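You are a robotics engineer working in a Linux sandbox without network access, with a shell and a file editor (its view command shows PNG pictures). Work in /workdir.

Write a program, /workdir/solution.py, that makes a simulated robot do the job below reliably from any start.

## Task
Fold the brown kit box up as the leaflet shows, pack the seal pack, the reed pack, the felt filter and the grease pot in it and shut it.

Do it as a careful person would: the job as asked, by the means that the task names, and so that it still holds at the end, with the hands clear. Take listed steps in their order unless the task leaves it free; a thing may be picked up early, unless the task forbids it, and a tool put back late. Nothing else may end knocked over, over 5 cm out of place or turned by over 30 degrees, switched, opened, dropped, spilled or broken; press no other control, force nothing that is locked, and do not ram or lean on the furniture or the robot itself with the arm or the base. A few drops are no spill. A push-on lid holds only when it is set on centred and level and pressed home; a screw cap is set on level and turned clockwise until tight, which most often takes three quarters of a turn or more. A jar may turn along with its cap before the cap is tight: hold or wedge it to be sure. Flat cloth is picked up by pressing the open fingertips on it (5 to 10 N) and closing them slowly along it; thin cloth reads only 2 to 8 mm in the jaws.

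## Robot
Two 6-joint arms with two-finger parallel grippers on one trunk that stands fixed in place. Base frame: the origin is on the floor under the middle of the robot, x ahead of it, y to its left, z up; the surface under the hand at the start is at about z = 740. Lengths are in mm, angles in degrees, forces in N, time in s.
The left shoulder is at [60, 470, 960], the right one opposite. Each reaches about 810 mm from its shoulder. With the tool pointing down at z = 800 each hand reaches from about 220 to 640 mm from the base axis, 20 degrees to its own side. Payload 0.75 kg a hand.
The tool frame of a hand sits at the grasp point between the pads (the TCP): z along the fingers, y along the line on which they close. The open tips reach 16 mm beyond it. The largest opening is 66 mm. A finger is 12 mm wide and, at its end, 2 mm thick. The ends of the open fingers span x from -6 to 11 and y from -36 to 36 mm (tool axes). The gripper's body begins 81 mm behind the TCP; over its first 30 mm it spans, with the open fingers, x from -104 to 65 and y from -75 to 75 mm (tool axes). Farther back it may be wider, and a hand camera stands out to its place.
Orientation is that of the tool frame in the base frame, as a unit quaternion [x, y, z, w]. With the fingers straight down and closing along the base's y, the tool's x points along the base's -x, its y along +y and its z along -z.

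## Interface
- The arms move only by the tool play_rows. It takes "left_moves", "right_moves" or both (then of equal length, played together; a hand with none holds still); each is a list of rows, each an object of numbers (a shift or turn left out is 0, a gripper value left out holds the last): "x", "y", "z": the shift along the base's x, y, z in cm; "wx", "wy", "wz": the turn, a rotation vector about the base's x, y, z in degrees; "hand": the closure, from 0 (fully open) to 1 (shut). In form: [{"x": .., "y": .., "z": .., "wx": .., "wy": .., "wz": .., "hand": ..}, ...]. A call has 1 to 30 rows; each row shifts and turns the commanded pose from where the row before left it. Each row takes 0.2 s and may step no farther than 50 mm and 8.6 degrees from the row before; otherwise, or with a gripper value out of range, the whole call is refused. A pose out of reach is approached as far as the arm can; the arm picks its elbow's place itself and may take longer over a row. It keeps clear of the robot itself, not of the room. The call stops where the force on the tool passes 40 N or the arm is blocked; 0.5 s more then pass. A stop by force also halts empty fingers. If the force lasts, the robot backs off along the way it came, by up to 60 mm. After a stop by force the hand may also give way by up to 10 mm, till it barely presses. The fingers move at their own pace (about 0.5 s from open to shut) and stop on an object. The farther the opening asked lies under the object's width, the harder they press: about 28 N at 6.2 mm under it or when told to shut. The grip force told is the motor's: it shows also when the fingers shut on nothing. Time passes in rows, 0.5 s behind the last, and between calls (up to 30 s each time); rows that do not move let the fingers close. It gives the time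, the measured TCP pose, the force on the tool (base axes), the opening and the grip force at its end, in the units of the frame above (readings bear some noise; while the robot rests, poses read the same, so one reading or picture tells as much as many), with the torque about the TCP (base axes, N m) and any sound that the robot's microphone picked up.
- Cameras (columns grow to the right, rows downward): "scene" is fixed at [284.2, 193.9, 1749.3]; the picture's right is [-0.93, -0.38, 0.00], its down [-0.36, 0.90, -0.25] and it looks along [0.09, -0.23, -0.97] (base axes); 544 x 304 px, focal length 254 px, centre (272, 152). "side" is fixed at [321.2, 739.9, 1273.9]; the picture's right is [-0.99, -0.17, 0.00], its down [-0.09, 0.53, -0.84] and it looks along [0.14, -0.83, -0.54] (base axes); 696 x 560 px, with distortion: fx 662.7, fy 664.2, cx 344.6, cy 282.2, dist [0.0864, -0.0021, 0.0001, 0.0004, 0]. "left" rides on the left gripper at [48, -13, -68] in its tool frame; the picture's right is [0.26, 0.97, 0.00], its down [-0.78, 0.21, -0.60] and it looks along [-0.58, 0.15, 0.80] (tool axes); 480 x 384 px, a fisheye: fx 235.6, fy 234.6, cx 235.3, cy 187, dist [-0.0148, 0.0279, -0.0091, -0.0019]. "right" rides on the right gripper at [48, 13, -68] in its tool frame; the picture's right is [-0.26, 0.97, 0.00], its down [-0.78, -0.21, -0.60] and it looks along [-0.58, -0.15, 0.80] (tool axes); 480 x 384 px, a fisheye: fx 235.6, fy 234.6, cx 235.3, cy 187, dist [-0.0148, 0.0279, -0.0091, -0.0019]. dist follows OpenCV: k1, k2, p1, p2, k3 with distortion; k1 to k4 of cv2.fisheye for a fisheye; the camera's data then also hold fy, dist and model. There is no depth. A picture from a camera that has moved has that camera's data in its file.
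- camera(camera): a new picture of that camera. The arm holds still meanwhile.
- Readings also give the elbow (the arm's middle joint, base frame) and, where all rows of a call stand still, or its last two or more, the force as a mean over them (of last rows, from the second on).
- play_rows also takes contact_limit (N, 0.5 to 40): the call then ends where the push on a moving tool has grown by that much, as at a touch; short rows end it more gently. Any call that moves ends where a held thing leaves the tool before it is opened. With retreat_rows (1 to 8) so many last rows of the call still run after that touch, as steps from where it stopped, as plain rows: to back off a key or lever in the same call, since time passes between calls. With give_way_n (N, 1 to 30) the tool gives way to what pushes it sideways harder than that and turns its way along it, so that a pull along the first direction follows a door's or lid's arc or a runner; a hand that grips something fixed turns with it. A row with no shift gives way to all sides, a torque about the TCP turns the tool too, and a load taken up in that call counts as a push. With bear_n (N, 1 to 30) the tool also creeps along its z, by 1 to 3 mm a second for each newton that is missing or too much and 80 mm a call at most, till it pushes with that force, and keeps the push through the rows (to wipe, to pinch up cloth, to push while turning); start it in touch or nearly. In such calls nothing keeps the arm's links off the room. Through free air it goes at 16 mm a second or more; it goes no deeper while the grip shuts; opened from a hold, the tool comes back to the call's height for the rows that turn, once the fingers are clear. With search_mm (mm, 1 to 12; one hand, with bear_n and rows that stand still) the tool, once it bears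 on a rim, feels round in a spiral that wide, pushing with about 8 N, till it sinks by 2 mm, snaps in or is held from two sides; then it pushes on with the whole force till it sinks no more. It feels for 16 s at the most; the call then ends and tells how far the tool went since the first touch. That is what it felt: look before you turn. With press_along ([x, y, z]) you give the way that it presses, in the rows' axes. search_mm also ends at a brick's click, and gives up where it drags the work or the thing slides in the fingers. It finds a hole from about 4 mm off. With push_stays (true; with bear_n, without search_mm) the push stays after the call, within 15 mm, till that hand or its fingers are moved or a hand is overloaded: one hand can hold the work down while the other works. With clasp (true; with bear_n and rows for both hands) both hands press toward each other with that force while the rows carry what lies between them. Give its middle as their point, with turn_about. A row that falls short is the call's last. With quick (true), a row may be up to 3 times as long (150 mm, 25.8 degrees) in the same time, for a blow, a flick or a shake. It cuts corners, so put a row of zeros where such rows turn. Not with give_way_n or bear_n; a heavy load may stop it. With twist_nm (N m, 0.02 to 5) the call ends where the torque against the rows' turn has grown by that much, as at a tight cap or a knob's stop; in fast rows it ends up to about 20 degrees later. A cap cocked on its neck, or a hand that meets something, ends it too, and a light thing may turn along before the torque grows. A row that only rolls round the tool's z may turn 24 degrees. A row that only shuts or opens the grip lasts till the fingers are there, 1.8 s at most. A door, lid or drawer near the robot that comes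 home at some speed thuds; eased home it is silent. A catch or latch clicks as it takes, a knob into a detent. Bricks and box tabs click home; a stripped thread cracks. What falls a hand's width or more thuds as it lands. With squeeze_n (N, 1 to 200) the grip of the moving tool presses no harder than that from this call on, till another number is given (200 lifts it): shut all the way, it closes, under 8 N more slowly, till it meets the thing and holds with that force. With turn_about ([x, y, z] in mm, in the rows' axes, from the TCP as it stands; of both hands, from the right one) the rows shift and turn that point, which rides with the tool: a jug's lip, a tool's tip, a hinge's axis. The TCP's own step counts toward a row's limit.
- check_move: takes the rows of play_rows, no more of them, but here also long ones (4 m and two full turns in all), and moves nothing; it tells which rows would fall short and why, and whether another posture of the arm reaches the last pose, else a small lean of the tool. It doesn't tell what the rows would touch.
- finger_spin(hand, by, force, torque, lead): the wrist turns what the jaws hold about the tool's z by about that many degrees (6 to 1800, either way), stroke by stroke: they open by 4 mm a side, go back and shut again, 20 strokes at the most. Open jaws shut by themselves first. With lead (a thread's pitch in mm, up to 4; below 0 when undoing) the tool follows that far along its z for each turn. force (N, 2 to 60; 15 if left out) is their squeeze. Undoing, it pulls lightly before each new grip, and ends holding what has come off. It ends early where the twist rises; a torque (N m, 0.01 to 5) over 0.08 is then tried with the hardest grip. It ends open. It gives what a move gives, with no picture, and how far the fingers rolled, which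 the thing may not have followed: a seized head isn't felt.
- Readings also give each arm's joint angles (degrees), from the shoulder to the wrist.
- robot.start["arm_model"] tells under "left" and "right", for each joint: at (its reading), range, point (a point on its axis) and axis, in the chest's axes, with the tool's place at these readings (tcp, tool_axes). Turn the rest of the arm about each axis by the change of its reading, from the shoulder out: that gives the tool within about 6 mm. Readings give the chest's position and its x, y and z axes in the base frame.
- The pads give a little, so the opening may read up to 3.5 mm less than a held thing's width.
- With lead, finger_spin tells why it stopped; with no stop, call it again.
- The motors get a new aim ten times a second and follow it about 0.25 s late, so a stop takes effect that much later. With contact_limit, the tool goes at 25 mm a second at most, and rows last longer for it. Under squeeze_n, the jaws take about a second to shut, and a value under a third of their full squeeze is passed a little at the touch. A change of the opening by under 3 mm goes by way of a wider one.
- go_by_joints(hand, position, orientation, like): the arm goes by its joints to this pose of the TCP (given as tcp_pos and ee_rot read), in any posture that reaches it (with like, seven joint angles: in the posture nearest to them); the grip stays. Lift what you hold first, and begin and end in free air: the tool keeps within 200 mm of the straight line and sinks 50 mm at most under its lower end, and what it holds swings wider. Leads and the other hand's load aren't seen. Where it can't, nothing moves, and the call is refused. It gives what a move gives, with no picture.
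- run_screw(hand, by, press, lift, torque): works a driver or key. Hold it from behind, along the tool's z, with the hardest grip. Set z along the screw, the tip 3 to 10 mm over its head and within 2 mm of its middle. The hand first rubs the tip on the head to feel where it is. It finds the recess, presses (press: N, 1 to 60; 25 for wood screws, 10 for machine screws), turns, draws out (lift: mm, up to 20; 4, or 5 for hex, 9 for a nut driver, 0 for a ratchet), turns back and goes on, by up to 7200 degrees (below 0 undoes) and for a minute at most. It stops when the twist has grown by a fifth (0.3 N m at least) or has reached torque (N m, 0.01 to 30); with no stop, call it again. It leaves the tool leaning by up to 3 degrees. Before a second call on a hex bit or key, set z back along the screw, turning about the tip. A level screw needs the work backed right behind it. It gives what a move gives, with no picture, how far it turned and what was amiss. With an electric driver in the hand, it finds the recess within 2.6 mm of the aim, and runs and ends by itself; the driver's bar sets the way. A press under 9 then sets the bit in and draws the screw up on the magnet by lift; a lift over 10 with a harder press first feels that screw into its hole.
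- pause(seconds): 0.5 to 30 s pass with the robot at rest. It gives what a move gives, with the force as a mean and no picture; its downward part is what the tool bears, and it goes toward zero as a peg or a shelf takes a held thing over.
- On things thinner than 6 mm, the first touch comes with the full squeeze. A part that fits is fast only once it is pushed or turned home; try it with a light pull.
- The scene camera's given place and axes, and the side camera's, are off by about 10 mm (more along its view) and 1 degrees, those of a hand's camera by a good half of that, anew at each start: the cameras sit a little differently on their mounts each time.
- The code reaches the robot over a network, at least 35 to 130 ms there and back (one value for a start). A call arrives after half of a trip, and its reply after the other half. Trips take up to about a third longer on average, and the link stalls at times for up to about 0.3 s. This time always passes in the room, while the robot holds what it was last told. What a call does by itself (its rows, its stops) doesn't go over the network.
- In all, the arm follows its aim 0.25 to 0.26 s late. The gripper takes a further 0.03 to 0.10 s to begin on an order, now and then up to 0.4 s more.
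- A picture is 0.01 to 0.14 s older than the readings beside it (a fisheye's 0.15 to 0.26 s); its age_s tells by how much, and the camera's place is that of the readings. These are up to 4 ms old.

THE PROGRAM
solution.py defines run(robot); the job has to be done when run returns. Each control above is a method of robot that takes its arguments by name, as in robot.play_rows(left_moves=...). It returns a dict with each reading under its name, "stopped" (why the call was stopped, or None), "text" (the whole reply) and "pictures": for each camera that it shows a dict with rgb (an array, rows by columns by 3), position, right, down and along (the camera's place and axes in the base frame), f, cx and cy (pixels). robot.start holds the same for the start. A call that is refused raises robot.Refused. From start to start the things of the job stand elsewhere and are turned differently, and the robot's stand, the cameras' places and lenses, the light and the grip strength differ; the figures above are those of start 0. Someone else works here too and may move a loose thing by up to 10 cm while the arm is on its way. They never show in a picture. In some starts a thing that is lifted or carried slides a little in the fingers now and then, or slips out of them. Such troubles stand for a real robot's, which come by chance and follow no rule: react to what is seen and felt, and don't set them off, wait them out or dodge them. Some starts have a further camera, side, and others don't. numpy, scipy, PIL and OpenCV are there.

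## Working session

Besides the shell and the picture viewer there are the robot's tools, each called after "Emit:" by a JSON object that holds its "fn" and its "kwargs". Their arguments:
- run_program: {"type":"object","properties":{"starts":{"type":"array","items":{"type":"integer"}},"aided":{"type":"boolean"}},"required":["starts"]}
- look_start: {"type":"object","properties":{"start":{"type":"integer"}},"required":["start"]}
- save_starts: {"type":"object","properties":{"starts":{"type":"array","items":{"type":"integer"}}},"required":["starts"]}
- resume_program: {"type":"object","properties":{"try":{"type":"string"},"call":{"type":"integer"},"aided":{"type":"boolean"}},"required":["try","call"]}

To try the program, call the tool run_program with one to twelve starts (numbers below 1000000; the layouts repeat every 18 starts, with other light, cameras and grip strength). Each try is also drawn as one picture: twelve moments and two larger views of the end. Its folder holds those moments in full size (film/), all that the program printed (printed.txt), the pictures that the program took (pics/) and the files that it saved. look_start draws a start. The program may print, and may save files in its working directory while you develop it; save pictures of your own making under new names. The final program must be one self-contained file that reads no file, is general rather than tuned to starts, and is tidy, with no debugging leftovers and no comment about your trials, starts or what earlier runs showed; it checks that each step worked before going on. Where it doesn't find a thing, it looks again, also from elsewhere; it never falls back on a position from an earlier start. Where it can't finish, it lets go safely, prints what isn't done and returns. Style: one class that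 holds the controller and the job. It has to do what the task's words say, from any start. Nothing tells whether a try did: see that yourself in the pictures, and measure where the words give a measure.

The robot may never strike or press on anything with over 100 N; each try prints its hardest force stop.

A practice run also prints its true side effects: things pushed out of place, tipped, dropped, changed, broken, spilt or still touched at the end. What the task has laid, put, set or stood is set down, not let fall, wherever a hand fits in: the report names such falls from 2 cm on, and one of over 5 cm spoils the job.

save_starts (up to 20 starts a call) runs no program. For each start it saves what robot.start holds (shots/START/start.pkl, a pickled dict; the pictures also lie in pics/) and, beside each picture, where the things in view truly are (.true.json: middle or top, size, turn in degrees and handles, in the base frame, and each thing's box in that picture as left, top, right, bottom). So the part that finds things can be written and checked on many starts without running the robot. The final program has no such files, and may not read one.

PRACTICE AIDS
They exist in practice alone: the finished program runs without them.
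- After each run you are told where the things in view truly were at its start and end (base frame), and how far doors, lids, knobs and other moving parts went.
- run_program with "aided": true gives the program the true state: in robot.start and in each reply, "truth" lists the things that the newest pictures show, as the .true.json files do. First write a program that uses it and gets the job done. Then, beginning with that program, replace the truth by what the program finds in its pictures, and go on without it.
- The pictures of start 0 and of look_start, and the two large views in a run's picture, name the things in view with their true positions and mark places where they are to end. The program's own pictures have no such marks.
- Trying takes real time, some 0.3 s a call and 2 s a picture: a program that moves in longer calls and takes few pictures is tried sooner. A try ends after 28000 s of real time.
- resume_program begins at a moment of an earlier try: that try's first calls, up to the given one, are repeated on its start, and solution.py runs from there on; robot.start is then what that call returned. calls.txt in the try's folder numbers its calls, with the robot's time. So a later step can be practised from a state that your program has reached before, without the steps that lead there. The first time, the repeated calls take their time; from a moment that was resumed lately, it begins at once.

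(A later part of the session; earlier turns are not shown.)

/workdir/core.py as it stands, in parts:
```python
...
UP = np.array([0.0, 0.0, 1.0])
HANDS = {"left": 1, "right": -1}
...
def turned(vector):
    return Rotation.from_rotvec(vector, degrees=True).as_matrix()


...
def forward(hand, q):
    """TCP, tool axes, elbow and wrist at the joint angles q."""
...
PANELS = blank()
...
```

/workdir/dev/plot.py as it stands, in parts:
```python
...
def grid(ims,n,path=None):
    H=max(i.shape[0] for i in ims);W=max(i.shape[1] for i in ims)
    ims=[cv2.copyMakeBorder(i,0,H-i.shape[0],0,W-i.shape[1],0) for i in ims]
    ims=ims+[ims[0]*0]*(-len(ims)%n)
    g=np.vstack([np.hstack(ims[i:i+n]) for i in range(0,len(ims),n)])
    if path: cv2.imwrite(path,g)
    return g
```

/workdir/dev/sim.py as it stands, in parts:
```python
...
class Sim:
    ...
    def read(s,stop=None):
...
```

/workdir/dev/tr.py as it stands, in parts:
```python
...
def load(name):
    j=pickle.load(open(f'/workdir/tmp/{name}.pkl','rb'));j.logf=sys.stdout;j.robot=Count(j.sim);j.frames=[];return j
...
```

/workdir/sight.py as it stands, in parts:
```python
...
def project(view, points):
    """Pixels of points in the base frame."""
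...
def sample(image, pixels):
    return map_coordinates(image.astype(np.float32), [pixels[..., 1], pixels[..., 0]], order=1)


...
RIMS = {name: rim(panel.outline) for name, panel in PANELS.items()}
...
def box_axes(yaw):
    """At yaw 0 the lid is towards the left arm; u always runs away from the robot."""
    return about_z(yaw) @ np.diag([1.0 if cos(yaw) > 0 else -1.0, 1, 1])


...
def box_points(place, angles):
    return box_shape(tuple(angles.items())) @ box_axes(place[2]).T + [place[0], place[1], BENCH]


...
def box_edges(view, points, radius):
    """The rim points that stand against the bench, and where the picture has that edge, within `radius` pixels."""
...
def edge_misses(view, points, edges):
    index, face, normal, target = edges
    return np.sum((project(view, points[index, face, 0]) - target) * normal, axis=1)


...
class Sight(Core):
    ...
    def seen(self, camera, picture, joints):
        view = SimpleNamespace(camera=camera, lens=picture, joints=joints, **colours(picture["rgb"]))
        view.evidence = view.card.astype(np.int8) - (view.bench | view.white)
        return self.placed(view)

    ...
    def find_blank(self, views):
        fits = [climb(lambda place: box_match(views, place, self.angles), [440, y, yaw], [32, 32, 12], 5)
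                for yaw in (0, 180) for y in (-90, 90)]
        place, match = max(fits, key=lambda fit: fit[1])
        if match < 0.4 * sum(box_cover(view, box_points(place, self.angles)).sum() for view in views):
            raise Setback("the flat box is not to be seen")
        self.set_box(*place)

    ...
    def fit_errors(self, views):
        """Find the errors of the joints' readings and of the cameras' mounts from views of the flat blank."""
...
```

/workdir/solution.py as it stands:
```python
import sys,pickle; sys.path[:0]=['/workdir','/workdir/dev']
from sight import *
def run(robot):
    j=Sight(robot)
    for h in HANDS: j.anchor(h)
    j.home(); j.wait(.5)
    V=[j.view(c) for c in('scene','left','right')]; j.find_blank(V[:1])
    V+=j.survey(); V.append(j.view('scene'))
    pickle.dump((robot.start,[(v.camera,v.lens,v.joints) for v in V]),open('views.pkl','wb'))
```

```bash
cd /workdir && cat sight.py && cat mk.py && cat dev/aid.py
```

```text
from core import *

# ---------------------------------------------------------------- pictures
BENCH_TINT = np.array([-0.42, -0.23])  # logarithms of red and of blue over green


def colours(rgb):
    """Masks of the colours on the bench, with the camera's cast taken out."""
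    smooth = cv2.GaussianBlur(rgb.astype(np.float32), (0, 0), 0.8) + 4
    tint = np.log(smooth[..., [0, 2]] / smooth[..., [1]])
    bench = (np.linalg.norm(tint - BENCH_TINT, axis=2) < 0.2) & (smooth[..., 1] > 40)
    level = smooth.max(axis=2) / (np.median(smooth[bench, 1]) if bench.sum() > 500 else 100)
    if bench.sum() > 500:
        tint -= np.median(tint[bench], axis=0) - BENCH_TINT
    red, blue, lit = tint[..., 0], tint[..., 1], level > 0.3
    return {"bench": lit & (red < -0.22) & (red > -0.62) & (blue < -0.08) & (blue > -0.4),
            "card": lit & (red > 0.04) & (red < 0.55) & (blue < -0.15) & (red - blue > 0.3),
            "white": (level > 1.15) & (np.abs(red) < 0.2) & (np.abs(blue) < 0.15),
            "blue": lit & (blue > 0.2) & (red < -0.15),
            "green": lit & (red + blue < -0.92) & (blue < -0.3) & (red < -0.4),
            "red": lit & (red > 0.55) & (blue > -0.35),
            "warmth": smooth[..., 0] - 0.6 * smooth[..., 1]}


def project(view, points):
    """Pixels of points in the base frame."""
    lens, (x, y, z) = view.lens, np.moveaxis((points - view.place) @ view.axes, -1, 0)
    if lens.get("model") == "fisheye":
        radius = np.hypot(x, y) + 1e-9
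        angle = np.minimum(np.arctan2(radius, z), 1.6)
        gain = angle * np.polyval([*lens["dist"][::-1], 1], angle**2) / radius
    else:
        k1, k2, _, _, k3 = lens.get("dist", np.zeros(5))
        z = np.maximum(z, 10)
        gain = np.polyval([k3, k2, k1, 1], np.minimum((x * x + y * y) / z**2, 1.5)) / z
    return np.stack([lens["f"] * gain * x + lens["cx"], lens.get("fy", lens["f"]) * gain * y + lens["cy"]], -1) - 0.5


def cover(view, polygons):
    """Mask of what these polygons of pixels cover."""
    mask = np.zeros(view.card.shape, np.uint8)
    for polygon in polygons:
        cv2.fillPoly(mask, [np.round(polygon * 16).astype(np.int32)], 1, shift=4)
    return mask


def sample(image, pixels):
    return map_coordinates(image.astype(np.float32), [pixels[..., 1], pixels[..., 0]], order=1)


def rim(outline):
    """Points round a panel on both its faces, and beside each a second one a little farther round."""
    points = []
    for a, b in zip(outline, np.roll(outline, -1, axis=0)):
        for p in np.linspace(a, b, 1 + int(np.linalg.norm(b - a) / 6), endpoint=False):
            points.append([[[*(p + ahead * unit(b - a)), z] for ahead in (0, 1)] for z in (0, CARD)])
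    return np.array(points)


RIMS = {name: rim(panel.outline) for name, panel in PANELS.items()}
RIM_ENDS = np.cumsum([len(points) for points in RIMS.values()])[:-1]


def box_axes(yaw):
    """At yaw 0 the lid is towards the left arm; u always runs away from the robot."""
    return about_z(yaw) @ np.diag([1.0 if cos(yaw) > 0 else -1.0, 1, 1])


@lru_cache(64)
def box_shape(angles):
    frames = {name: folded(name, dict(angles)) for name in RIMS}
    return np.concatenate([RIMS[name] @ turn.T + shift for name, (turn, shift) in frames.items()])


def box_points(place, angles):
    return box_shape(tuple(angles.items())) @ box_axes(place[2]).T + [place[0], place[1], BENCH]


def box_cover(view, points):
    pixels = project(view, points[:, :, 0])
    return cover(view, np.split(pixels[:, 0], RIM_ENDS) + np.split(pixels[:, 1], RIM_ENDS))


def box_match(views, place, angles):
    """Pixels of card less pixels of bench that the box would cover."""
    points = box_points(place, angles)
    return sum(float(view.evidence[box_cover(view, points).view(bool)].sum()) for view in views)


def box_edges(view, points, radius):
    """The rim points that stand against the bench, and where the picture has that edge, within `radius` pixels."""
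    mask, pixels = box_cover(view, points), project(view, points)
    normal = (pixels[:, 0, 1] - pixels[:, 0, 0]) @ [[0, 1], [-1, 0]]
    normal /= np.linalg.norm(normal, axis=1, keepdims=True) + 1e-9
    index, normal = np.tile(np.arange(len(points)), 2), np.concatenate([normal, -normal])
    face = np.argmax(np.einsum("nfk,nk->nf", pixels[index, :, 0], normal), axis=1)
    at = pixels[index, face, 0]
    outer = np.all([sample(mask, at + d * normal) < 0.3 for d in (1.6, 3, 5)], axis=0)
    outer &= sample(mask, at - 4 * normal) > 0.7
    index, face, normal, at = index[outer], face[outer], normal[outer], at[outer]
    steps = np.arange(-radius - 5, radius + 5.1, 0.5)
    card, bench, warmth = (sample(image, at[:, None] + normal[:, None] * steps[:, None])
                           for image in (view.card, view.bench, view.warmth))
    k, fall = np.arange(10, len(steps) - 10), np.roll(warmth, 2, axis=1) - np.roll(warmth, -2, axis=1)
    strength = np.maximum(card[:, k - 5], card[:, k - 9]) * np.minimum(bench[:, k + 7], bench[:, k + 10]) * fall[:, k]
    strength *= np.exp(-(steps[k] / radius) ** 2 / 2)
    near = k[np.argmax(strength, axis=1), None] + np.arange(-4, 5)
    weight = np.take_along_axis(fall, near, axis=1)
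    weight = np.maximum(weight - 0.4 * weight.max(axis=1, keepdims=True), 1e-6)
    found, target = strength.max(axis=1) > 6, at + normal * np.average(steps[near], 1, weight)[:, None]
    return index[found], face[found], normal[found], target[found]


def edge_misses(view, points, edges):
    index, face, normal, target = edges
    return np.sum((project(view, points[index, face, 0]) - target) * normal, axis=1)


def climb(score, start, steps, rounds):
    """Change one number at a time while the score grows, in steps that halve from round to round."""
    best, top = np.array(start, float), score(np.array(start, float))
    for size in 0.5 ** np.arange(rounds):
        moved = True
        while moved:
            moved = False
            for step in np.concatenate([np.diag(steps), -np.diag(steps)]) * size:
                while (value := score(best + step)) > top:
                    best, top, moved = best + step, value, True
    return best, top


class Sight(Core):
    def __init__(self, robot):
        super().__init__(robot)
        self.mounts, self.angles = {}, {name: 0.0 for name in PANELS}
        for camera, picture in robot.start["pictures"].items():
            origin, axes = forward(camera, self.joints(camera))[:2] if camera in SHOULDER else (np.zeros(3), np.eye(3))
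            self.mounts[camera] = SimpleNamespace(
                place=axes.T @ (picture["position"] - origin), error=np.zeros(6),
                axes=axes.T @ np.array([picture["right"], picture["down"], picture["along"]]).T)

    # ------------------------------------------------------------ looking
    def view(self, camera):
        picture = self.robot.camera(camera=camera)["pictures"][camera]
        return self.seen(camera, picture, self.joints(camera) if camera in SHOULDER else None)

    def seen(self, camera, picture, joints):
        view = SimpleNamespace(camera=camera, lens=picture, joints=joints, **colours(picture["rgb"]))
        view.evidence = view.card.astype(np.int8) - (view.bench | view.white)
        return self.placed(view)

    def placed(self, view):
        """Give a view its camera's place and axes, by what is known of the errors of joints and mounts."""
        mount, origin, axes = self.mounts[view.camera], np.zeros(3), np.eye(3)
        if view.joints is not None:
            origin, axes = forward(view.camera, view.joints + self.arms[view.camera].offset)[:2]
        view.place = origin + axes @ (mount.place + mount.axes @ mount.error[:3])
        view.axes = axes @ mount.axes @ turned(mount.error[3:])
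        return view

    def home(self):
        self.swing({hand: bench_pose([340, 470 * s, 220], leaning(0, 0), [-1, 0, 0], OPEN) for hand, s in HANDS.items()})

    def find_blank(self, views):
        fits = [climb(lambda place: box_match(views, place, self.angles), [440, y, yaw], [32, 32, 12], 5)
                for yaw in (0, 180) for y in (-90, 90)]
        place, match = max(fits, key=lambda fit: fit[1])
        if match < 0.4 * sum(box_cover(view, box_points(place, self.angles)).sum() for view in views):
            raise Setback("the flat box is not to be seen")
        self.set_box(*place)

    def survey(self):
        views, middle = [], np.clip((self.origin + 70 * self.axes[:, 1])[1], -50, 150)
        for hand, s in HANDS.items():
            for x, y, z, ahead, inward, camera in SURVEY:
                pose = bench_pose([x, s * y + middle * (1 if s * middle > 0 else 0.4), z], leaning(ahead, -s * inward),
                                  [-cos(camera), -s * sin(camera), 0], OPEN)
                self.swing({hand: within_reach(hand, pose)})
                self.wait(0.5)
                views.append(self.view(hand))
            self.home()
        return views

    def fit_errors(self, views):
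        """Find the errors of the joints' readings and of the cameras' mounts from views of the flat blank."""
        def apply(x):
            for i, hand in enumerate(HANDS):
                self.arms[hand].offset, self.mounts[hand].error = x[12 * i:12 * i + 12].reshape(2, 6).copy()
            self.mounts["scene"].error = x[24:30].copy()
            for view in views:
                self.placed(view)
            return box_points(x[30:], self.angles)

        def misses(x):
            points = apply(x)
            return np.concatenate([edge_misses(view, points, found) for view, found in zip(views, edges)])

        usual = np.r_[[2, 0.5, 0.7, 4, 1.5, 4, 4, 4, 7, 0.5, 0.5, 0.5] * 2, 8, 8, 14, 0.8, 0.8, 0.8]
        x = np.r_[np.zeros(30), self.place]
        for radius in (40, 24, 12, 6, 3, 3):
            points = apply(x)
            edges = [box_edges(view, points, radius) for view in views]
            x = least_squares(lambda x: np.r_[softened(misses(x), radius / 4), 2.5 * x[:30] / usual], x,
                              x_scale=np.r_[usual, 5, 5, 1], max_nfev=8).x
        left = np.abs(misses(x))
        self.last_fit = views, edges, x, left
        return len(left) > 60 * len(views) and np.median(left) < 0.6


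def softened(misses, scale):
    """Misses whose squares grow only slowly beyond `scale`."""
    return np.sign(misses) * scale * np.sqrt(np.log1p((misses / scale) ** 2))


# Where each hand looks at the blank from: x, y towards its own side, height, lean ahead and inward, roll.
SURVEY = [(440, 170, 150, 10, 12, -150), (400, 200, 110, 0, 0, -70), (380, 230, 200, 0, 0, 0), (430, 180, 100, -15, 45, 0),
          (370, 60, 120, -5, 12, 10), (440, 150, 70, 0, 10, 40), (330, 40, 130, 0, 20, 90), (430, -70, 130, 12, 33, 90),
          (520, 90, 110, 0, 33, 85)]
import sys
res=sys.argv[1]; body=sys.argv[2]
setup=f"resume=('{res.split(':')[0]}',{res.split(':')[1]})" if ':' in res else f"OFF[{res}]"
pre='' if ':' in res else "        for h in SHOULDER: j.anchor(h)\n        j.peek()\n"
open('solution.py','w').write(f'''import sys; sys.path[:0]=['/workdir','/workdir/dev']
from aid import *; from job import *
class D(Aid,Job): pass
def run(robot):
    j=D(robot); j.setup({setup})
    def f():
{pre}        F,B=j.hand['front'],j.hand['back']
        {body}
    j.attempt(f)
''')
"""Development wrapper: truth instead of vision, logging, stage snapshots."""
import sys,pickle,copy,traceback,inspect,os
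sys.path[:0]=['/workdir','/workdir/dev']
from core import *
from lib import OFF
np.set_printoptions(precision=1,suppress=True,linewidth=200)
class Count:
    def __init__(s,robot,n=0): s.r=robot; s.n=n; s.start=robot.start; s.Refused=robot.Refused
    def __getattr__(s,k):
        def f(**a): s.n+=1; return getattr(s.r,k)(**a)
        return f
def canon(n,yaw):
    n=n.replace('brown kit box ','').replace('lid wing','wing').replace('lid flap','flap')
    a,b=('far','near') if cos(yaw)>0 else ('near','far')
    return n.replace('right',a).replace('left',b)
class Aid:
    quiet=False; verbose=False; digits=None
    def setup(s,off=None,resume=None,log='log.txt'):
        s.sim=s.robot if type(s.robot).__name__=='Sim' else None
        s.robot=Count(s.robot); s.logf=open(log,'w') if log else sys.stdout; s.snaps={}; s.frames=[]; s.true={}; s.data=[]; s.items_true={}
        if resume:
            s.__dict__.update(pickle.load(open(f'/workdir/runs/{resume[0]}/snaps.pkl','rb'))[resume[1]]); s.robot.n=resume[1]
            for a in s.arms.values(): a.command=(*a.command,a.gap)[:3]
        elif off:
            for h in SHOULDER: s.arms[h].offset=np.array(off[h],float)
    def say(s,*a): print(*a,file=s.logf,flush=True)
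    def snap(s):
        s.snaps[s.robot.n]=copy.deepcopy({k:({a:b for a,b in v.items() if a!='pictures'} if k=='reading' else v) for k,v in s.__dict__.items() if k not in('robot','sim','logf','snaps','frames','data')})
    def where(s):
        f=[f for f in inspect.stack(0) if f.function not in('where','play','move','go','shift','swing','<lambda>')][0]; return f'{f.function}:{f.lineno}'
    def play(s,tracks,**o):
        try: super().play(tracks,**o)
        except Setback as e:
            for h,t in tracks.items(): s.say('  range',h,np.min([q for q,*_ in t],0),np.max([q for q,*_ in t],0))
            raise
        finally:
            w=s.where()
            for h in tracks:
                a=s.arms[h];m=s.measured(h);s.data.append((h,[q for q,*_ in tracks[h]],a.command,a.drift,s.joints(h),np.r_[s.force(h),s.reading[h+'_ft_torque']],w))
                if not s.quiet and hasattr(s,'origin'): s.say(f"#{s.robot.n} {s.reading['clock']:.0f}s {w} {'F' if h==s.hand['front'] else 'B'}",s.local(m.tip).round(),'e',s.axes.T@(m.tip-s.aimed(h).tip),'f',(s.axes.T@s.force(h)).round(),f'g{m.gap:.0f}',*([s.axes.T@s.sim.forces()[h].round()] if s.sim and s.verbose else []))
                if min(q[4] for q,*_ in tracks[h])<17: s.say('  !! J5',w,h,round(min(q[4] for q,*_ in tracks[h])))
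            x=[l for l in s.reading['text'].split('\n') if l and not l.startswith(('left_','right_','chest','clock','stops so')) and 'joints allow' not in l]
            if x: s.say('  **',x)
            if s.sim:
                bad={f'{a}/{b}':round(f) for (a,b),f in s.sim.hits.items() if 'finger' not in a or 'finger' in b or s.sim.own[s.sim.gn.index(b)] or b=='plate'}; s.sim.hits={}
                if bad: s.say('  !! HIT',w,bad)
                s.frames.append((f'{s.robot.n} {w}',s.sim.d.qpos.copy()))
            else: s.snap()
    def peek(s,cam='scene',update=True):
        o=s.robot.camera(camera=cam); T=o['truth']; b=next((t for t in T if t['name']=='brown kit box'),None)
        if b and update: s.set_box(*b['centre'][:2],b['yaw'])
        new={canon(t['name'],s.yaw):float(t['now']) for t in T if 'now' in t}; old=dict(s.true); s.true.update(new)
        s.items_true.update({t['name']:t for t in T if 'kit box' not in t['name']})
        s.say(f'#{s.robot.n}  >>',b and (np.array(b['centre']).tolist(),float(b['yaw']),b['tilt']),{k:round(v,s.digits) for k,v in new.items() if abs(v-old.get(k,0))>(.15 if s.digits else .7)})
        if not s.sim: s.snap(); s.frames.append((str(s.robot.n),b,dict(s.true),{h:(s.joints(h)+s.arms[h].offset,s.reading[h+'_opening']) for h in SHOULDER},dict(s.items_true)))
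    def attempt(s,f):
        try: f()
        except Exception: s.say(' '.join(f'{f.name}:{f.lineno}' for f in traceback.extract_tb(sys.exc_info()[2])[1:])+' '+repr(sys.exc_info()[1]))
        if not s.sim:
            for n in ('snaps','frames','data'): pickle.dump(getattr(s,n),open(n+'.pkl','wb'))
```

```bash
cd /workdir && cat /tmp/v1.py; cat /tmp/v0.py; cat solution.py; cat dev/show.py dev/plot.py dev/tr.py; cat L; grep -n OFF -A4 lib.py | head -20
```

```text
import sys,pickle,json,time,glob; sys.path[:0]=['/workdir','/workdir/dev']
from sight import *; from plot import grid
np.set_printoptions(precision=1,suppress=True,linewidth=200)
P=json.load(open('/workdir/dev/poses.json'))
for f in sorted(glob.glob('/workdir/runs/050_*/views.pkl')):
    s=int(f.split('start')[1].split('/')[0]);st,V=pickle.load(open(f,'rb'));j=Sight(SimpleNamespace(start=st));t=time.time()
    V=[j.seen(*v) for v in V]; j.find_blank(V[:1]); ok=j.fit_errors(V); _,E,x,left=j.last_fit
    print(s,ok,len(left),np.percentile(left,[50,90]).round(2).tolist(),(x[30:]-P[s%18]+180)%360-180,round(time.time()-t,1),'\n  ',x[:12],'\n  ',x[12:24],x[24:30])
    if s==int(sys.argv[1]):
        ims=[];pts=box_points(x[30:],j.angles)
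        for v,e in zip(V,E):
            im=v.lens['rgb'][:,:,::-1].copy();m=edge_misses(v,pts,e)
            for p,n,d in zip(e[3],e[2],m): cv2.line(im,tuple(p.astype(int)),tuple((p-8*np.clip(d,-4,4)*n).astype(int)),(0,255,255))
            ims.append(cv2.resize(im,(400,320),interpolation=cv2.INTER_AREA))
        grid(ims[:12],4,'/workdir/tmp/a.png')
import sys,pickle,json,time; sys.path[:0]=['/workdir','/workdir/dev']
from sight import *
np.set_printoptions(precision=1,suppress=True,linewidth=200)
P=json.load(open('/workdir/dev/poses.json'))
for s in range(18):
    st=pickle.load(open(f'/workdir/shots/{s}/start.pkl','rb'));j=Sight(SimpleNamespace(start=st));t=time.time()
    try: j.find_blank([j.seen('scene',st['pictures']['scene'],None)]);print(s,(j.place-P[s]+180)%360-180,round(time.time()-t,1),end='; ')
    except Setback as e: print(s,e)
print()
for m in (-50,150):
  for hand,s in HANDS.items():
    Q=[inverse(hand,within_reach(hand,bench_pose([x, s * y + m * (1 if s * m > 0 else 0.4), z], leaning(a, -s * i),[-cos(c), -s * sin(c), 0], OPEN))) for x,y,z,a,i,c in SURVEY]
    print(np.min(Q,0),np.max(Q,0))
import sys,pickle; sys.path[:0]=['/workdir','/workdir/dev']
from sight import *
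def run(robot):
    j=Sight(robot)
    for h in HANDS: j.anchor(h)
    j.home(); j.wait(.5)
    V=[j.view(c) for c in('scene','left','right')]; j.find_blank(V[:1])
    V+=j.survey(); V.append(j.view('scene'))
    pickle.dump((robot.start,[(v.camera,v.lens,v.joints) for v in V]),open('views.pkl','wb'))
import sys,glob,os; sys.path[:0]=['/workdir/dev']
from plot import *
run=sys.argv[1]
run=sorted(glob.glob('/workdir/runs/*'))[-1] if run=='last' else glob.glob('/workdir/runs/'+run+'*')[0]
F=[f for f in sorted(glob.glob(run+'/pics/*.png')) if '/000_' not in f and any(k in os.path.basename(f) for k in sys.argv[2].split(','))]
if len(sys.argv)>3: F=eval('F['+sys.argv[3]+']')
W=int(sys.argv[4]) if len(sys.argv)>4 else 400
ims=[]
for f in F:
    im=cv2.imread(f);im=cv2.resize(im,(W,int(W*im.shape[0]/im.shape[1])),interpolation=cv2.INTER_AREA if W<im.shape[1] else cv2.INTER_CUBIC)
    cv2.putText(im,os.path.basename(f)[:-4],(3,14),0,.5,(0,255,255));ims.append(im)
grid(ims,min(len(ims),1600//W),'/workdir/tmp/a.png')
import numpy as np, cv2
def panel(series,title='',w=440,h=300,line=False):
    im=np.full((h,w,3),255,np.uint8)
    X=np.concatenate([np.ravel(s[0]) for s in series]);Y=np.concatenate([np.ravel(s[1]) for s in series])
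    x0,x1,y0,y1=X.min(),X.max()+1e-9,Y.min(),Y.max()+1e-9
    f=lambda x,y:(int(45+(x-x0)/(x1-x0)*(w-60)),int(h-22-(y-y0)/(y1-y0)*(h-45)))
    for t in np.linspace(0,1,5):
        x=x0+t*(x1-x0);y=y0+t*(y1-y0)
        cv2.line(im,f(x,y0),f(x,y1),(225,)*3);cv2.line(im,f(x0,y),f(x1,y),(225,)*3)
        cv2.putText(im,f'{x:.3g}',(f(x,y0)[0]-15,h-6),0,.38,0);cv2.putText(im,f'{y:.3g}',(1,f(x0,y)[1]+4),0,.38,0)
    C=[(0,0,220),(220,0,0),(0,160,0),(0,150,220),(180,0,180),(150,150,0),(0,0,0),(120,120,120)]
    for k,s in enumerate(series):
        P=[f(x,y) for x,y in zip(*s[:2])]
        for p in P: cv2.circle(im,p,2,C[k%8],-1)
        if line and len(P)>1: cv2.polylines(im,[np.array(P)],False,C[k%8])
    cv2.putText(im,title,(50,14),0,.45,0)
    return im
def grid(ims,n,path=None):
    H=max(i.shape[0] for i in ims);W=max(i.shape[1] for i in ims)
    ims=[cv2.copyMakeBorder(i,0,H-i.shape[0],0,W-i.shape[1],0) for i in ims]
    ims=ims+[ims[0]*0]*(-len(ims)%n)
    g=np.vstack([np.hstack(ims[i:i+n]) for i in range(0,len(ims),n)])
    if path: cv2.imwrite(path,g)
    return g
import sys; sys.path[:0]=['/workdir','/workdir/dev']
from aid import *; from job import *; from sim import Sim,mujoco; from plot import grid
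class D(Aid,Job): pass
def new(pose=(409,-28,-171),log=None,**k):
    j=D(Sim(pose,**k)); j.setup(log=log)
    for h in SHOULDER: j.anchor(h)
    j.peek(); return j
def store(j,name):
    f=j.logf;j.logf=None;r=j.robot;j.robot=None;pickle.dump(j,open(f'/workdir/tmp/{name}.pkl','wb'));j.logf=f;j.robot=r
def load(name):
    j=pickle.load(open(f'/workdir/tmp/{name}.pkl','rb'));j.logf=sys.stdout;j.robot=Count(j.sim);j.frames=[];return j
def film(j,idx=None,views=((-160,30),),n=4,**k):
    F=j.frames;idx=np.unique(np.linspace(0,len(F)-1,12//len(views)).round().astype(int)) if idx is None else idx;ims=[];q0=j.sim.d.qpos.copy()
    for i in idx:
        j.sim.d.qpos[:]=F[i][1];mujoco.mj_kinematics(j.sim.m,j.sim.d)
        ims+=[j.sim.draw(*v,text=F[i][0],**k) for v in views]
    j.sim.d.qpos[:]=q0;grid(ims,n,'/workdir/tmp/a.png')
from sim import NAMES
def setup_angles(j,A,latch=True):
    s=j.sim
    for n,a in A.items():
        i=[canon(m,j.yaw) for m in NAMES].index(n); s.d.qpos[s.hq[i]]=np.radians(a); s.rest[i]=a; s.mx[i]=max(a/.6,8.5)
    if latch: s.d.eq_active[-3:]=1
    j.wait(1); j.peek()
FRONT={**{n:90 for n in ('far side','near side','far front ear','near front ear','front wall','wall top','inner wall')},'far back ear':-35,'near back ear':-35}
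#!/bin/bash
cat $(ls -d /workdir/runs/* | tail -1)/log.txt
7:OFF={0:{'left':[-1.77,.29,-.17,4.17,-.84,5.77],'right':[.96,.15,.19,-2.17,-.77,-1.82]},
8-     12:{'left':[2.76,.36,-.23,-6.76,1.82,-.56],'right':[1.01,.32,-.83,-3.52,1.22,-1.41]}}
9-def frame(z,x):
10-    """tool frame from finger direction z and a hint for tool x (side of the small camera)"""
11-    z=unit(z);y=unit(np.cross(z,x));return np.array([np.cross(y,z),y,z]).T
--
14:        s.robot=robot; s.r=robot.start; s.log=[]; s.truth={}; s.off={h:np.array(v) for h,v in OFF[start].items()}
15-        s.q={h:qread(h,s.r)+s.off[h] for h in SH}; s.dir={h:np.zeros(6) for h in SH}
16-        s.cmd={h:fk(h,qread(h,s.r)-SAG*levers(h,s.q[h])) for h in SH}
17-        s.f=open('log.txt','w'); s.n=0; s.snaps={}
18-        if resume:
```

View /workdir/start0/pics/000_scene.png

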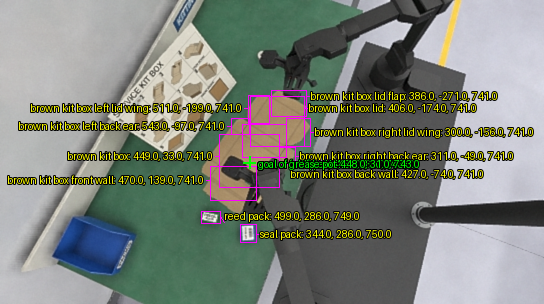

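```bash
cd /workdir && python3 /tmp/v1.py 3
```

```text
0 True 3239 [0.28, 0.96] [ 2.1 -0.9 -0.1] 3.8 
   [-1.6 -0.1 -0.   4.1 -1.   5.9 -1.6 -5.   9.4 -0.1 -0.4 -0.2] 
   [ 0.4  0.4 -0.  -1.7 -0.7 -2.2  7.3  3.5  7.7  0.  -0.3 -0.4] [-0.7  1.4  4.3 -0.3  0.1  0.7]
11 True 3323 [0.26, 0.79] [-0.  -2.7 -0.4] 3.6 
   [-0.3 -0.   0.1 -0.1 -1.2  0.7  3.1 -1.5  0.1 -0.2 -0.  -0.1] 
   [ 0.1  0.1  0.1 -1.8  0.9 -1.2 -2.4 -0.5 -5.6 -0.8 -0.1 -0.1] [-4.3  0.3  5.7 -0.2 -0.8  0.7]
12 True 3410 [0.29, 0.92] [-2.7 -3.8  0.1] 3.9 
   [ 2.5  0.1 -0.7 -6.9  2.3 -1.   7.1  1.   3.9  0.1  0.2  0. ] 
   [ 1.   0.1  0.1 -3.4  0.7 -1.4  1.1 -4.9  2.6 -0.5 -0.2 -0.2] [ 4.9  2.5 24.2 -0.5  1.  -0.1]
16 True 3533 [0.26, 0.86] [6.7 4.  0.4] 3.6 
   [-1.   0.  -0.2  4.1 -0.5 -2.3  3.   0.4  9.   0.4 -0.  -0.1] 
   [-0.3 -0.4  0.2  1.9 -2.5 -0.8  0.3  1.8 -0.4  0.1 -0.3 -0.2] [ 3.3 -6.9  9.7  0.9  0.7 -1.3]
3 True 2587 [0.28, 0.88] [4.7 4.1 0.7] 3.6 
   [ 0.8 -0.2  0.3 -0.2  0.   0.5 -1.3  4.1 14.6 -0.1  0.2  0.2] 
   [ 0.4 -0.5  0.3  0.5 -2.4  1.7  0.5 -0.5 -0.4 -0.2 -0.   0. ] [ 0.6  0.4 -8.5  0.1 -0.1 -1. ]
7 True 3329 [0.28, 0.89] [2.4 5.2 0.5] 3.5 
   [-0.2 -0.1  0.4  2.8  0.2 -0.9 -5.8 -2.   0.7 -0.9  0.   0.1] 
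   [ 0.1  0.1 -0.1  0.8 -1.6 -1.7  0.7 -4.1  9.9 -0.  -0.1 -0.1] [-0.6  2.7 -6.6 -0.6 -0.4 -0.5]
```

View /workdir/tmp/a.png

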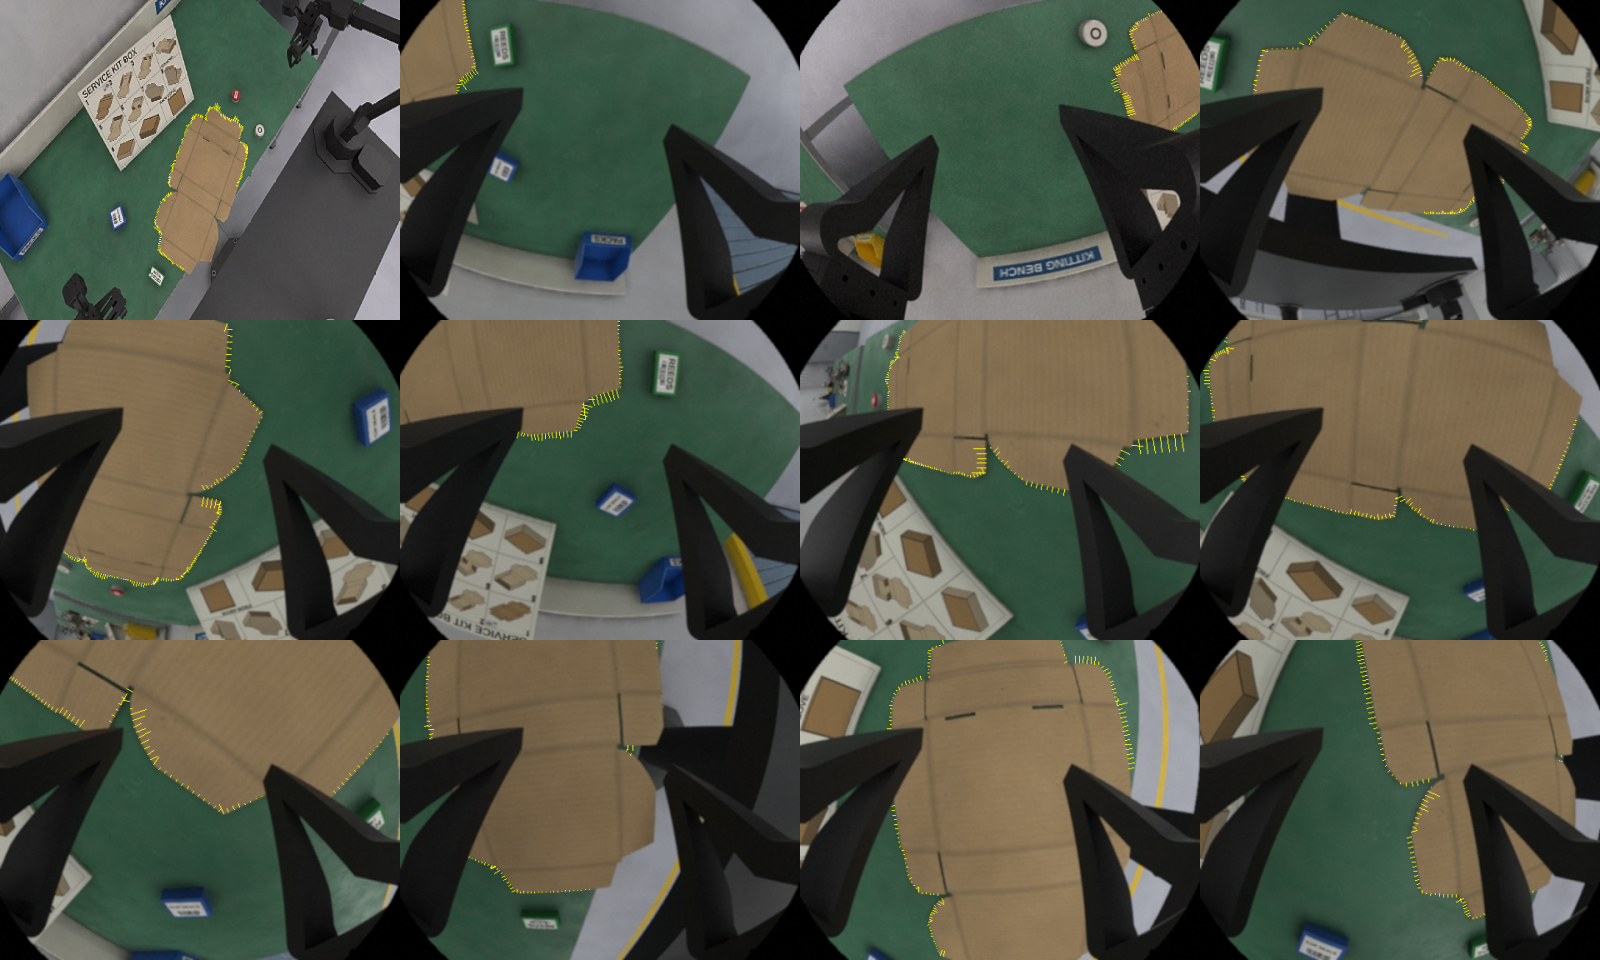

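```bash
cd /workdir && cat > /tmp/v2.py <<'E'
import sys,pickle,json,time,glob; sys.path[:0]=['/workdir','/workdir/dev']
from sight import *; from plot import grid
np.set_printoptions(precision=1,suppress=True,linewidth=200)
acc={}
allp=np.concatenate(list(RIMS.values())); names=sum([[n]*len(r) for n,r in RIMS.items()],[])
for f in sorted(glob.glob('/workdir/runs/050_*/views.pkl')):
    st,V=pickle.load(open(f,'rb'));j=Sight(SimpleNamespace(start=st))
    V=[j.seen(*v) for v in V]; j.find_blank(V[:1]); ok=j.fit_errors(V); _,E,x,left=j.last_fit
    pts=box_points(x[30:],j.angles);A=box_axes(x[32])
    for v in V:
        if v.camera=='scene': continue
        e=box_edges(v,pts,6);m=edge_misses(v,pts,e)
        t=allp[e[0],0,1]-allp[e[0],0,0];n=np.cross(t,UP)
        for k,i in enumerate(e[0]):
            c=PANELS[names[i]].outline.mean(0); nn=n[k]*np.sign(n[k,:2]@(allp[i,0,0,:2]-c))
            p=pts[i,e[1][k],0];g=(project(v,p+A@nn)-project(v,p))@e[2][k]
            if g>.6: acc.setdefault(i,[]).append((-m[k]/g,g,e[1][k],*nn[:2]))
S=2.6;im=np.full((int(320*S),int(570*S),3),255,np.uint8);f=lambda p:(int((p[1]+215)*S),int((p[0]+160)*S))
for p in PANELS.values(): cv2.polylines(im,[np.array([f(q) for q in p.outline])],True,(0,0,0))
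for i,a in acc.items():
    a=np.array(a);d=np.median(a[:,0]);p=allp[i,0,0,:2];cv2.line(im,f(p),f(p+3*d*a[0,3:]),(0,0,255),2)
    if i%2==0: cv2.putText(im,f'{d:.1f}',f(p-10*a[0,3:]+[1,-4]),0,.35,(200,0,0))
cv2.imwrite('/workdir/tmp/a.png',im)
a=np.concatenate([np.array(a)-[np.median(np.array(a)[:,0]),0,0,0,0] for a in acc.values()])
for lo,hi in((.6,.8),(.8,1),(1,1.3),(1.3,3)):
    for fc in(0,1): k=(a[:,1]>lo)&(a[:,1]<hi)&(a[:,2]==fc);print(lo,fc,k.sum(),round(np.median(a[k,0]),2))
E
python3 /tmp/v2.py
```

```text
0.6 0 477 -0.32
0.6 1 3078 0.0
0.8 0 484 -0.05
0.8 1 2339 0.0
1 0 512 0.02
1 1 1806 0.03
1.3 0 96 0.13
1.3 1 282 0.12
```

View /workdir/tmp/a.png

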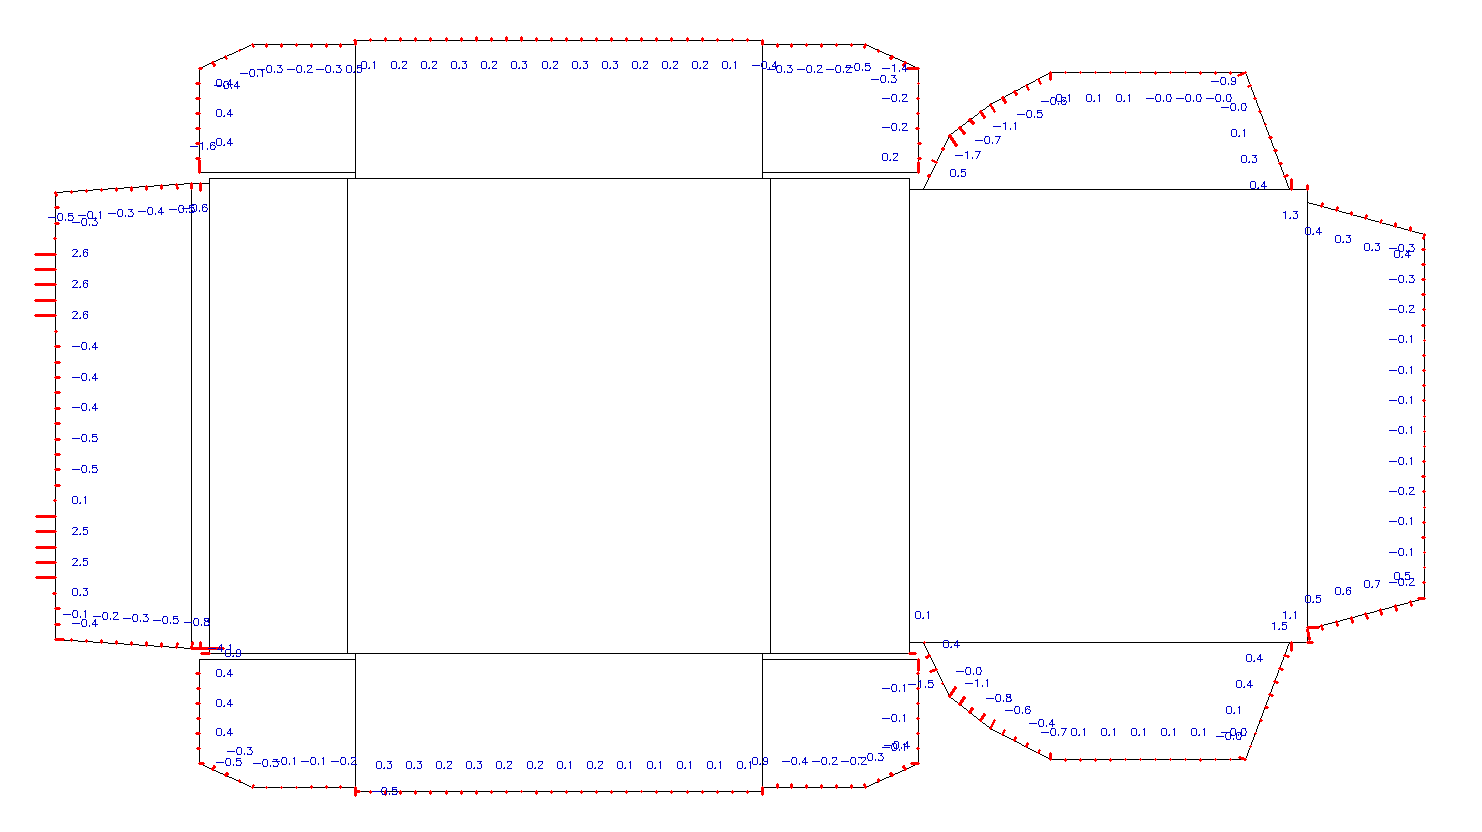

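```bash
cd /workdir && python3 - <<'E'
import json,glob,numpy as np
P=json.load(open('dev/poses.json'))
print(open(glob.glob('shots/3/pics/*scene*.true.json')[0]).read()[:1500])
for s in range(18):
    T={}
    for f in glob.glob(f'shots/{s}/pics/*.true.json'):
        d=json.load(open(f))
        for t in (d if isinstance(d,list) else d.get('things',d)): T[t['name']]=t
    x,y,a=P[s];c,si=np.cos(np.radians(a)),np.sin(np.radians(a))
    def L(n):
        t=T.get('brown kit box '+n)
        if not t: return None
        p=np.array(t.get('centre') or t.get('middle') or t.get('top'))[:2]-[x,y];return [round(c*p[0]+si*p[1]),round(-si*p[0]+c*p[1])]
    print(s,T.get('brown kit box',{}).get('size'),[L(n) for n in('front wall','back wall','lid','lid flap','left back ear','right lid wing')],[T.get(n,{}).get('size') for n in('seal pack','reed pack','felt filter','grease pot')])
E
```

```text
{"time_s": 0.0, "things": [{"name": "brown kit box", "centre": [424.0, -60.0, 741.0], "size": [183.0, 163.0, 3.0], "yaw": 18.0, "tilt": 0, "foot_top_z": [740.0, 743.0], "box": [250, 126, 319, 190]}, {"name": "seal pack", "centre": [586.0, 332.0, 750.0], "size": [58.0, 54.0, 20.0], "yaw": 160.0, "tilt": 0, "foot_top_z": [740.0, 760.0], "box": [148, 195, 172, 220]}, {"name": "brown kit box inside", "top": [424.0, -58.0, 743.0], "size": [156.0, 126.0], "yaw": 18.0}, {"name": "reed pack", "centre": [347.0, 329.0, 749.0], "size": [62.0, 34.0, 18.0], "yaw": 14.0, "tilt": 0, "foot_top_z": [740.0, 758.0], "box": [201, 252, 225, 273]}, {"name": "felt filter", "centre": [335.0, -308.0, 750.0], "size": [42.0, 41.0, 20.0], "yaw": 102.0, "tilt": 0, "foot_top_z": [740.0, 760.0], "box": [347, 118, 360, 131]}, {"name": "grease pot", "centre": [501.0, -331.0, 750.0], "size": [38.0, 37.0, 21.0], "yaw": -69.0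, "tilt": 0, "foot_top_z": [740.0, 761.0], "box": [315, 86, 326, 98]}, {"name": "brown kit box lid", "centre": [359.0, 141.0, 741.0], "moves": "turns", "axis": [0.95, 0.31, 0.0], "pivot": [383.0, 68.0, 741.0], "now": -0.0, "shut_open": [90.0, 0.0], "box": [219, 182, 291, 250]}, {"name": "brown kit box left lid wing", "centre": [256.0, 111.0, 741.0], "handles": [[236.0, 118.0, 741.0]], "moves": "turns", "axis": [-0.31, 0.95, 0.0], "pivot": [276.0, 114.0, 741.0], "now": 0.0, "shut_open": [90.0, 0.0], "box": [271, 206, 297, 249]}, {"name": "brown kit box lid flap", "centre": [329.0, 235.0, 741
0 [183.0, 163.0, 3.0] [[0, -108], [0, 109], [0, 211], [0, 310], [-119, 108], [107, 215]] [[58.0, 54.0, 20.0], [62.0, 34.0, 18.0], [42.0, 41.0, 20.0], [38.0, 37.0, 21.0]]
1 [183.0, 163.0, 3.0] [[0, -108], [0, 108], [0, 212], None, [-118, 107], None] [[58.0, 54.0, 20.0], [62.0, 34.0, 18.0], [42.0, 41.0, 20.0], [38.0, 37.0, 21.0]]
2 [183.0, 163.0, 3.0] [None, [0, 108], [0, 212], [0, 309], [-118, 107], [107, 215]] [[58.0, 54.0, 20.0], [62.0, 34.0, 18.0], [42.0, 41.0, 20.0], [38.0, 37.0, 21.0]]
3 [183.0, 163.0, 3.0] [[0, -108], [0, 108], [0, 211], [0, 310], [-118, 107], [107, 215]] [[58.0, 54.0, 20.0], [62.0, 34.0, 18.0], [42.0, 41.0, 20.0], [38.0, 37.0, 21.0]]
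4 [183.0, 163.0, 3.0] [[0, -108], [0, 109], [0, 211], None, [-119, 107], None] [[58.0, 54.0, 20.0], [62.0, 34.0, 18.0], [42.0, 41.0, 20.0], [38.0, 37.0, 21.0]]
5 [183.0, 163.0, 3.0] [[0, -108], None, None, None, [-118, 107], None] [[58.0, 54.0, 20.0], [62.0, 34.0, 18.0], [42.0, 41.0, 20.0], [38.0, 37.0, 21.0]]
6 [183.0, 163.0, 3.0] [None, [0, 108], [0, 211], [0, 310], [-118, 108], [107, 215]] [[58.0, 54.0, 20.0], [62.0, 34.0, 18.0], [42.0, 41.0, 20.0], [38.0, 37.0, 21.0]]
7 [183.0, 163.0, 3.0] [[0, -108], [0, 109], [-1, 212], [0, 310], [-118, 107], None] [[58.0, 54.0, 20.0], [62.0, 34.0, 18.0], [42.0, 41.0, 20.0], [38.0, 37.0, 21.0]]
8 [183.0, 163.0, 3.0] [[0, -108], [0, 109], [0, 211], None, [-118, 108], None] [[58.0, 54.0, 20.0], [62.0, 34.0, 18.0], [42.0, 41.0, 20.0], [38.0, 37.0, 21.0]]
9 [183.0, 163.0, 3.0] [[0, -108], [0, 108], [0, 211], [0, 310], [-118, 107], None] [[58.0, 54.0, 20.0], [62.0, 34.0, 18.0], [42.0, 41.0, 20.0], [38.0, 37.0, 21.0]]
10 [183.0, 163.0, 3.0] [[0, -108], [0, 109], [0, 212], [0, 309], [-118, 108], [108, 215]] [[58.0, 54.0, 20.0], [62.0, 34.0, 18.0], [42.0, 41.0, 20.0], [38.0, 37.0, 21.0]]
11 [183.0, 163.0, 3.0] [[0, -108], [0, 108], None, None, [-118, 108], None] [[58.0, 54.0, 20.0], [62.0, 34.0, 18.0], [42.0, 41.0, 20.0], [38.0, 37.0, 21.0]]
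12 [183.0, 163.0, 3.0] [[0, -109], [0, 108], [0, 211], None, None, [107, 215]] [[58.0, 54.0, 20.0], [62.0, 34.0, 18.0], [42.0, 41.0, 20.0], [38.0, 37.0, 21.0]]
13 [183.0, 163.0, 3.0] [[0, -108], [0, 108], [0, 211], [0, 309], [-118, 108], [107, 215]] [[58.0, 54.0, 20.0], [62.0, 34.0, 18.0], [42.0, 41.0, 20.0], [38.0, 37.0, 21.0]]
14 [183.0, 163.0, 3.0] [None, [0, 108], [0, 211], [-1, 310], [-118, 107], [107, 215]] [[58.0, 54.0, 20.0], [62.0, 34.0, 18.0], [42.0, 41.0, 20.0], [38.0, 37.0, 21.0]]
15 [183.0, 163.0, 3.0] [[0, -108], [0, 109], [0, 212], [0, 310], None, [107, 214]] [[58.0, 54.0, 20.0], [62.0, 34.0, 18.0], [42.0, 41.0, 20.0], [38.0, 37.0, 21.0]]
16 [183.0, 163.0, 3.0] [[0, -109], [0, 108], [-1, 212], [0, 310], [-118, 108], None] [[58.0, 54.0, 20.0], [62.0, 34.0, 18.0], [42.0, 41.0, 20.0], [38.0, 37.0, 21.0]]
17 [183.0, 163.0, 3.0] [[0, -108], [0, 108], [0, 212], [0, 310], [-118, 108], None] [[58.0, 54.0, 20.0], [62.0, 34.0, 18.0], [42.0, 41.0, 20.0], [38.0, 37.0, 21.0]]
```

```bash
cd /workdir && cat > /tmp/v3.py <<'E'
import sys,pickle,json,time,glob; sys.path[:0]=['/workdir','/workdir/dev']
from sight import *; from plot import grid
np.set_printoptions(precision=1,suppress=True,linewidth=200)
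ims=[];R=[]
for f in sorted(glob.glob('/workdir/runs/050_*/views.pkl')):
    st,V=pickle.load(open(f,'rb'));j=Sight(SimpleNamespace(start=st))
    V=[j.seen(*v) for v in V]; j.find_blank(V[:1]); ok=j.fit_errors(V)
    for h in HANDS:
        W=[v for v in V if v.camera==h];g=np.percentile([v.lens['rgb'][...,1] for v in W],70,axis=0);v=W[0]
        print(f[18:25],h,j.mounts[h].place,j.mounts[h].place+j.mounts[h].axes@j.mounts[h].error[:3],(j.mounts[h].axes@turned(j.mounts[h].error[3:]))[:,2]*100,[v.lens[k] for k in('f','fy','cx','cy')],g.shape)
        o,A=forward(h,v.joints+j.arms[h].offset)[:2]
        X,Z=np.meshgrid(np.arange(-30,30,.33),np.arange(-30,30,.33))
        for s in(-1,1):
            im=sample(g,project(v,o+np.stack([X,X*0+33*s,Z],-1)@A.T));im=np.clip(im*2,0,255).astype(np.uint8);im=cv2.cvtColor(im,cv2.COLOR_GRAY2BGR)
            F=lambda x,z:(int((x+30)/.33),int((z+30)/.33));cv2.line(im,F(-4,16),F(8,16),(0,0,255));ims.append(im)
grid(ims,8,'/workdir/tmp/a.png')
E
python3 /tmp/v3.py
```

```text
start0/ left [ 47.9 -11.8 -69. ] [ 46.  -13.  -58.4] [-58.1  14.7  80. ] [235.6, 234.6, 235.3, 187.0] (384, 480)
start0/ right [ 48.3  11.7 -68.5] [ 39.3  16.8 -64.3] [-57.6 -15.6  80.2] [235.6, 234.6, 235.3, 187.0] (384, 480)
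start11 left [ 48.3 -12.5 -68.5] [ 50.2  -9.9 -67.5] [-57.9  15.4  80. ] [235.6, 234.6, 235.3, 187.0] (384, 480)
start11 right [ 47.8  12.7 -68.2] [ 52.   11.3 -72.4] [-58.7 -15.8  79.4] [235.6, 234.6, 235.3, 187.0] (384, 480)
start12 left [ 48.2 -12.3 -68.2] [ 47.   -4.7 -65.7] [-57.5  15.7  80.3] [235.6, 234.6, 235.3, 187.0] (384, 480)
start12 right [ 47.6  12.2 -67.9] [ 49.6  13.8 -62.8] [-58.4 -15.9  79.6] [235.6, 234.6, 235.3, 187.0] (384, 480)
start16 left [ 48.1 -13.1 -68.6] [ 43.4  -8.7 -61.7] [-57.2  15.1  80.7] [235.6, 234.6, 235.3, 187.0] (384, 480)
start16 right [ 48.   12.8 -68.2] [ 46.7  12.8 -69.6] [-57.5 -15.9  80.3] [235.6, 234.6, 235.3, 187.0] (384, 480)
start3/ left [ 48.2 -12.2 -68.8] [ 36.2 -10.4 -59.5] [-57.9  15.7  80. ] [235.6, 234.6, 235.3, 187.0] (384, 480)
start3/ right [ 47.8  12.3 -68.2] [ 48.3  12.9 -68.2] [-58.  -15.5  80. ] [235.6, 234.6, 235.3, 187.0] (384, 480)
start7/ left [ 47.8 -12.8 -68.3] [ 47.4 -18.7 -66.5] [-58.8  15.7  79.3] [235.6, 234.6, 235.3, 187.0] (384, 480)
start7/ right [ 47.4  12.1 -68.2] [ 44.6  12.1 -57.8] [-57.7 -15.5  80.2] [235.6, 234.6, 235.3, 187.0] (384, 480)
```

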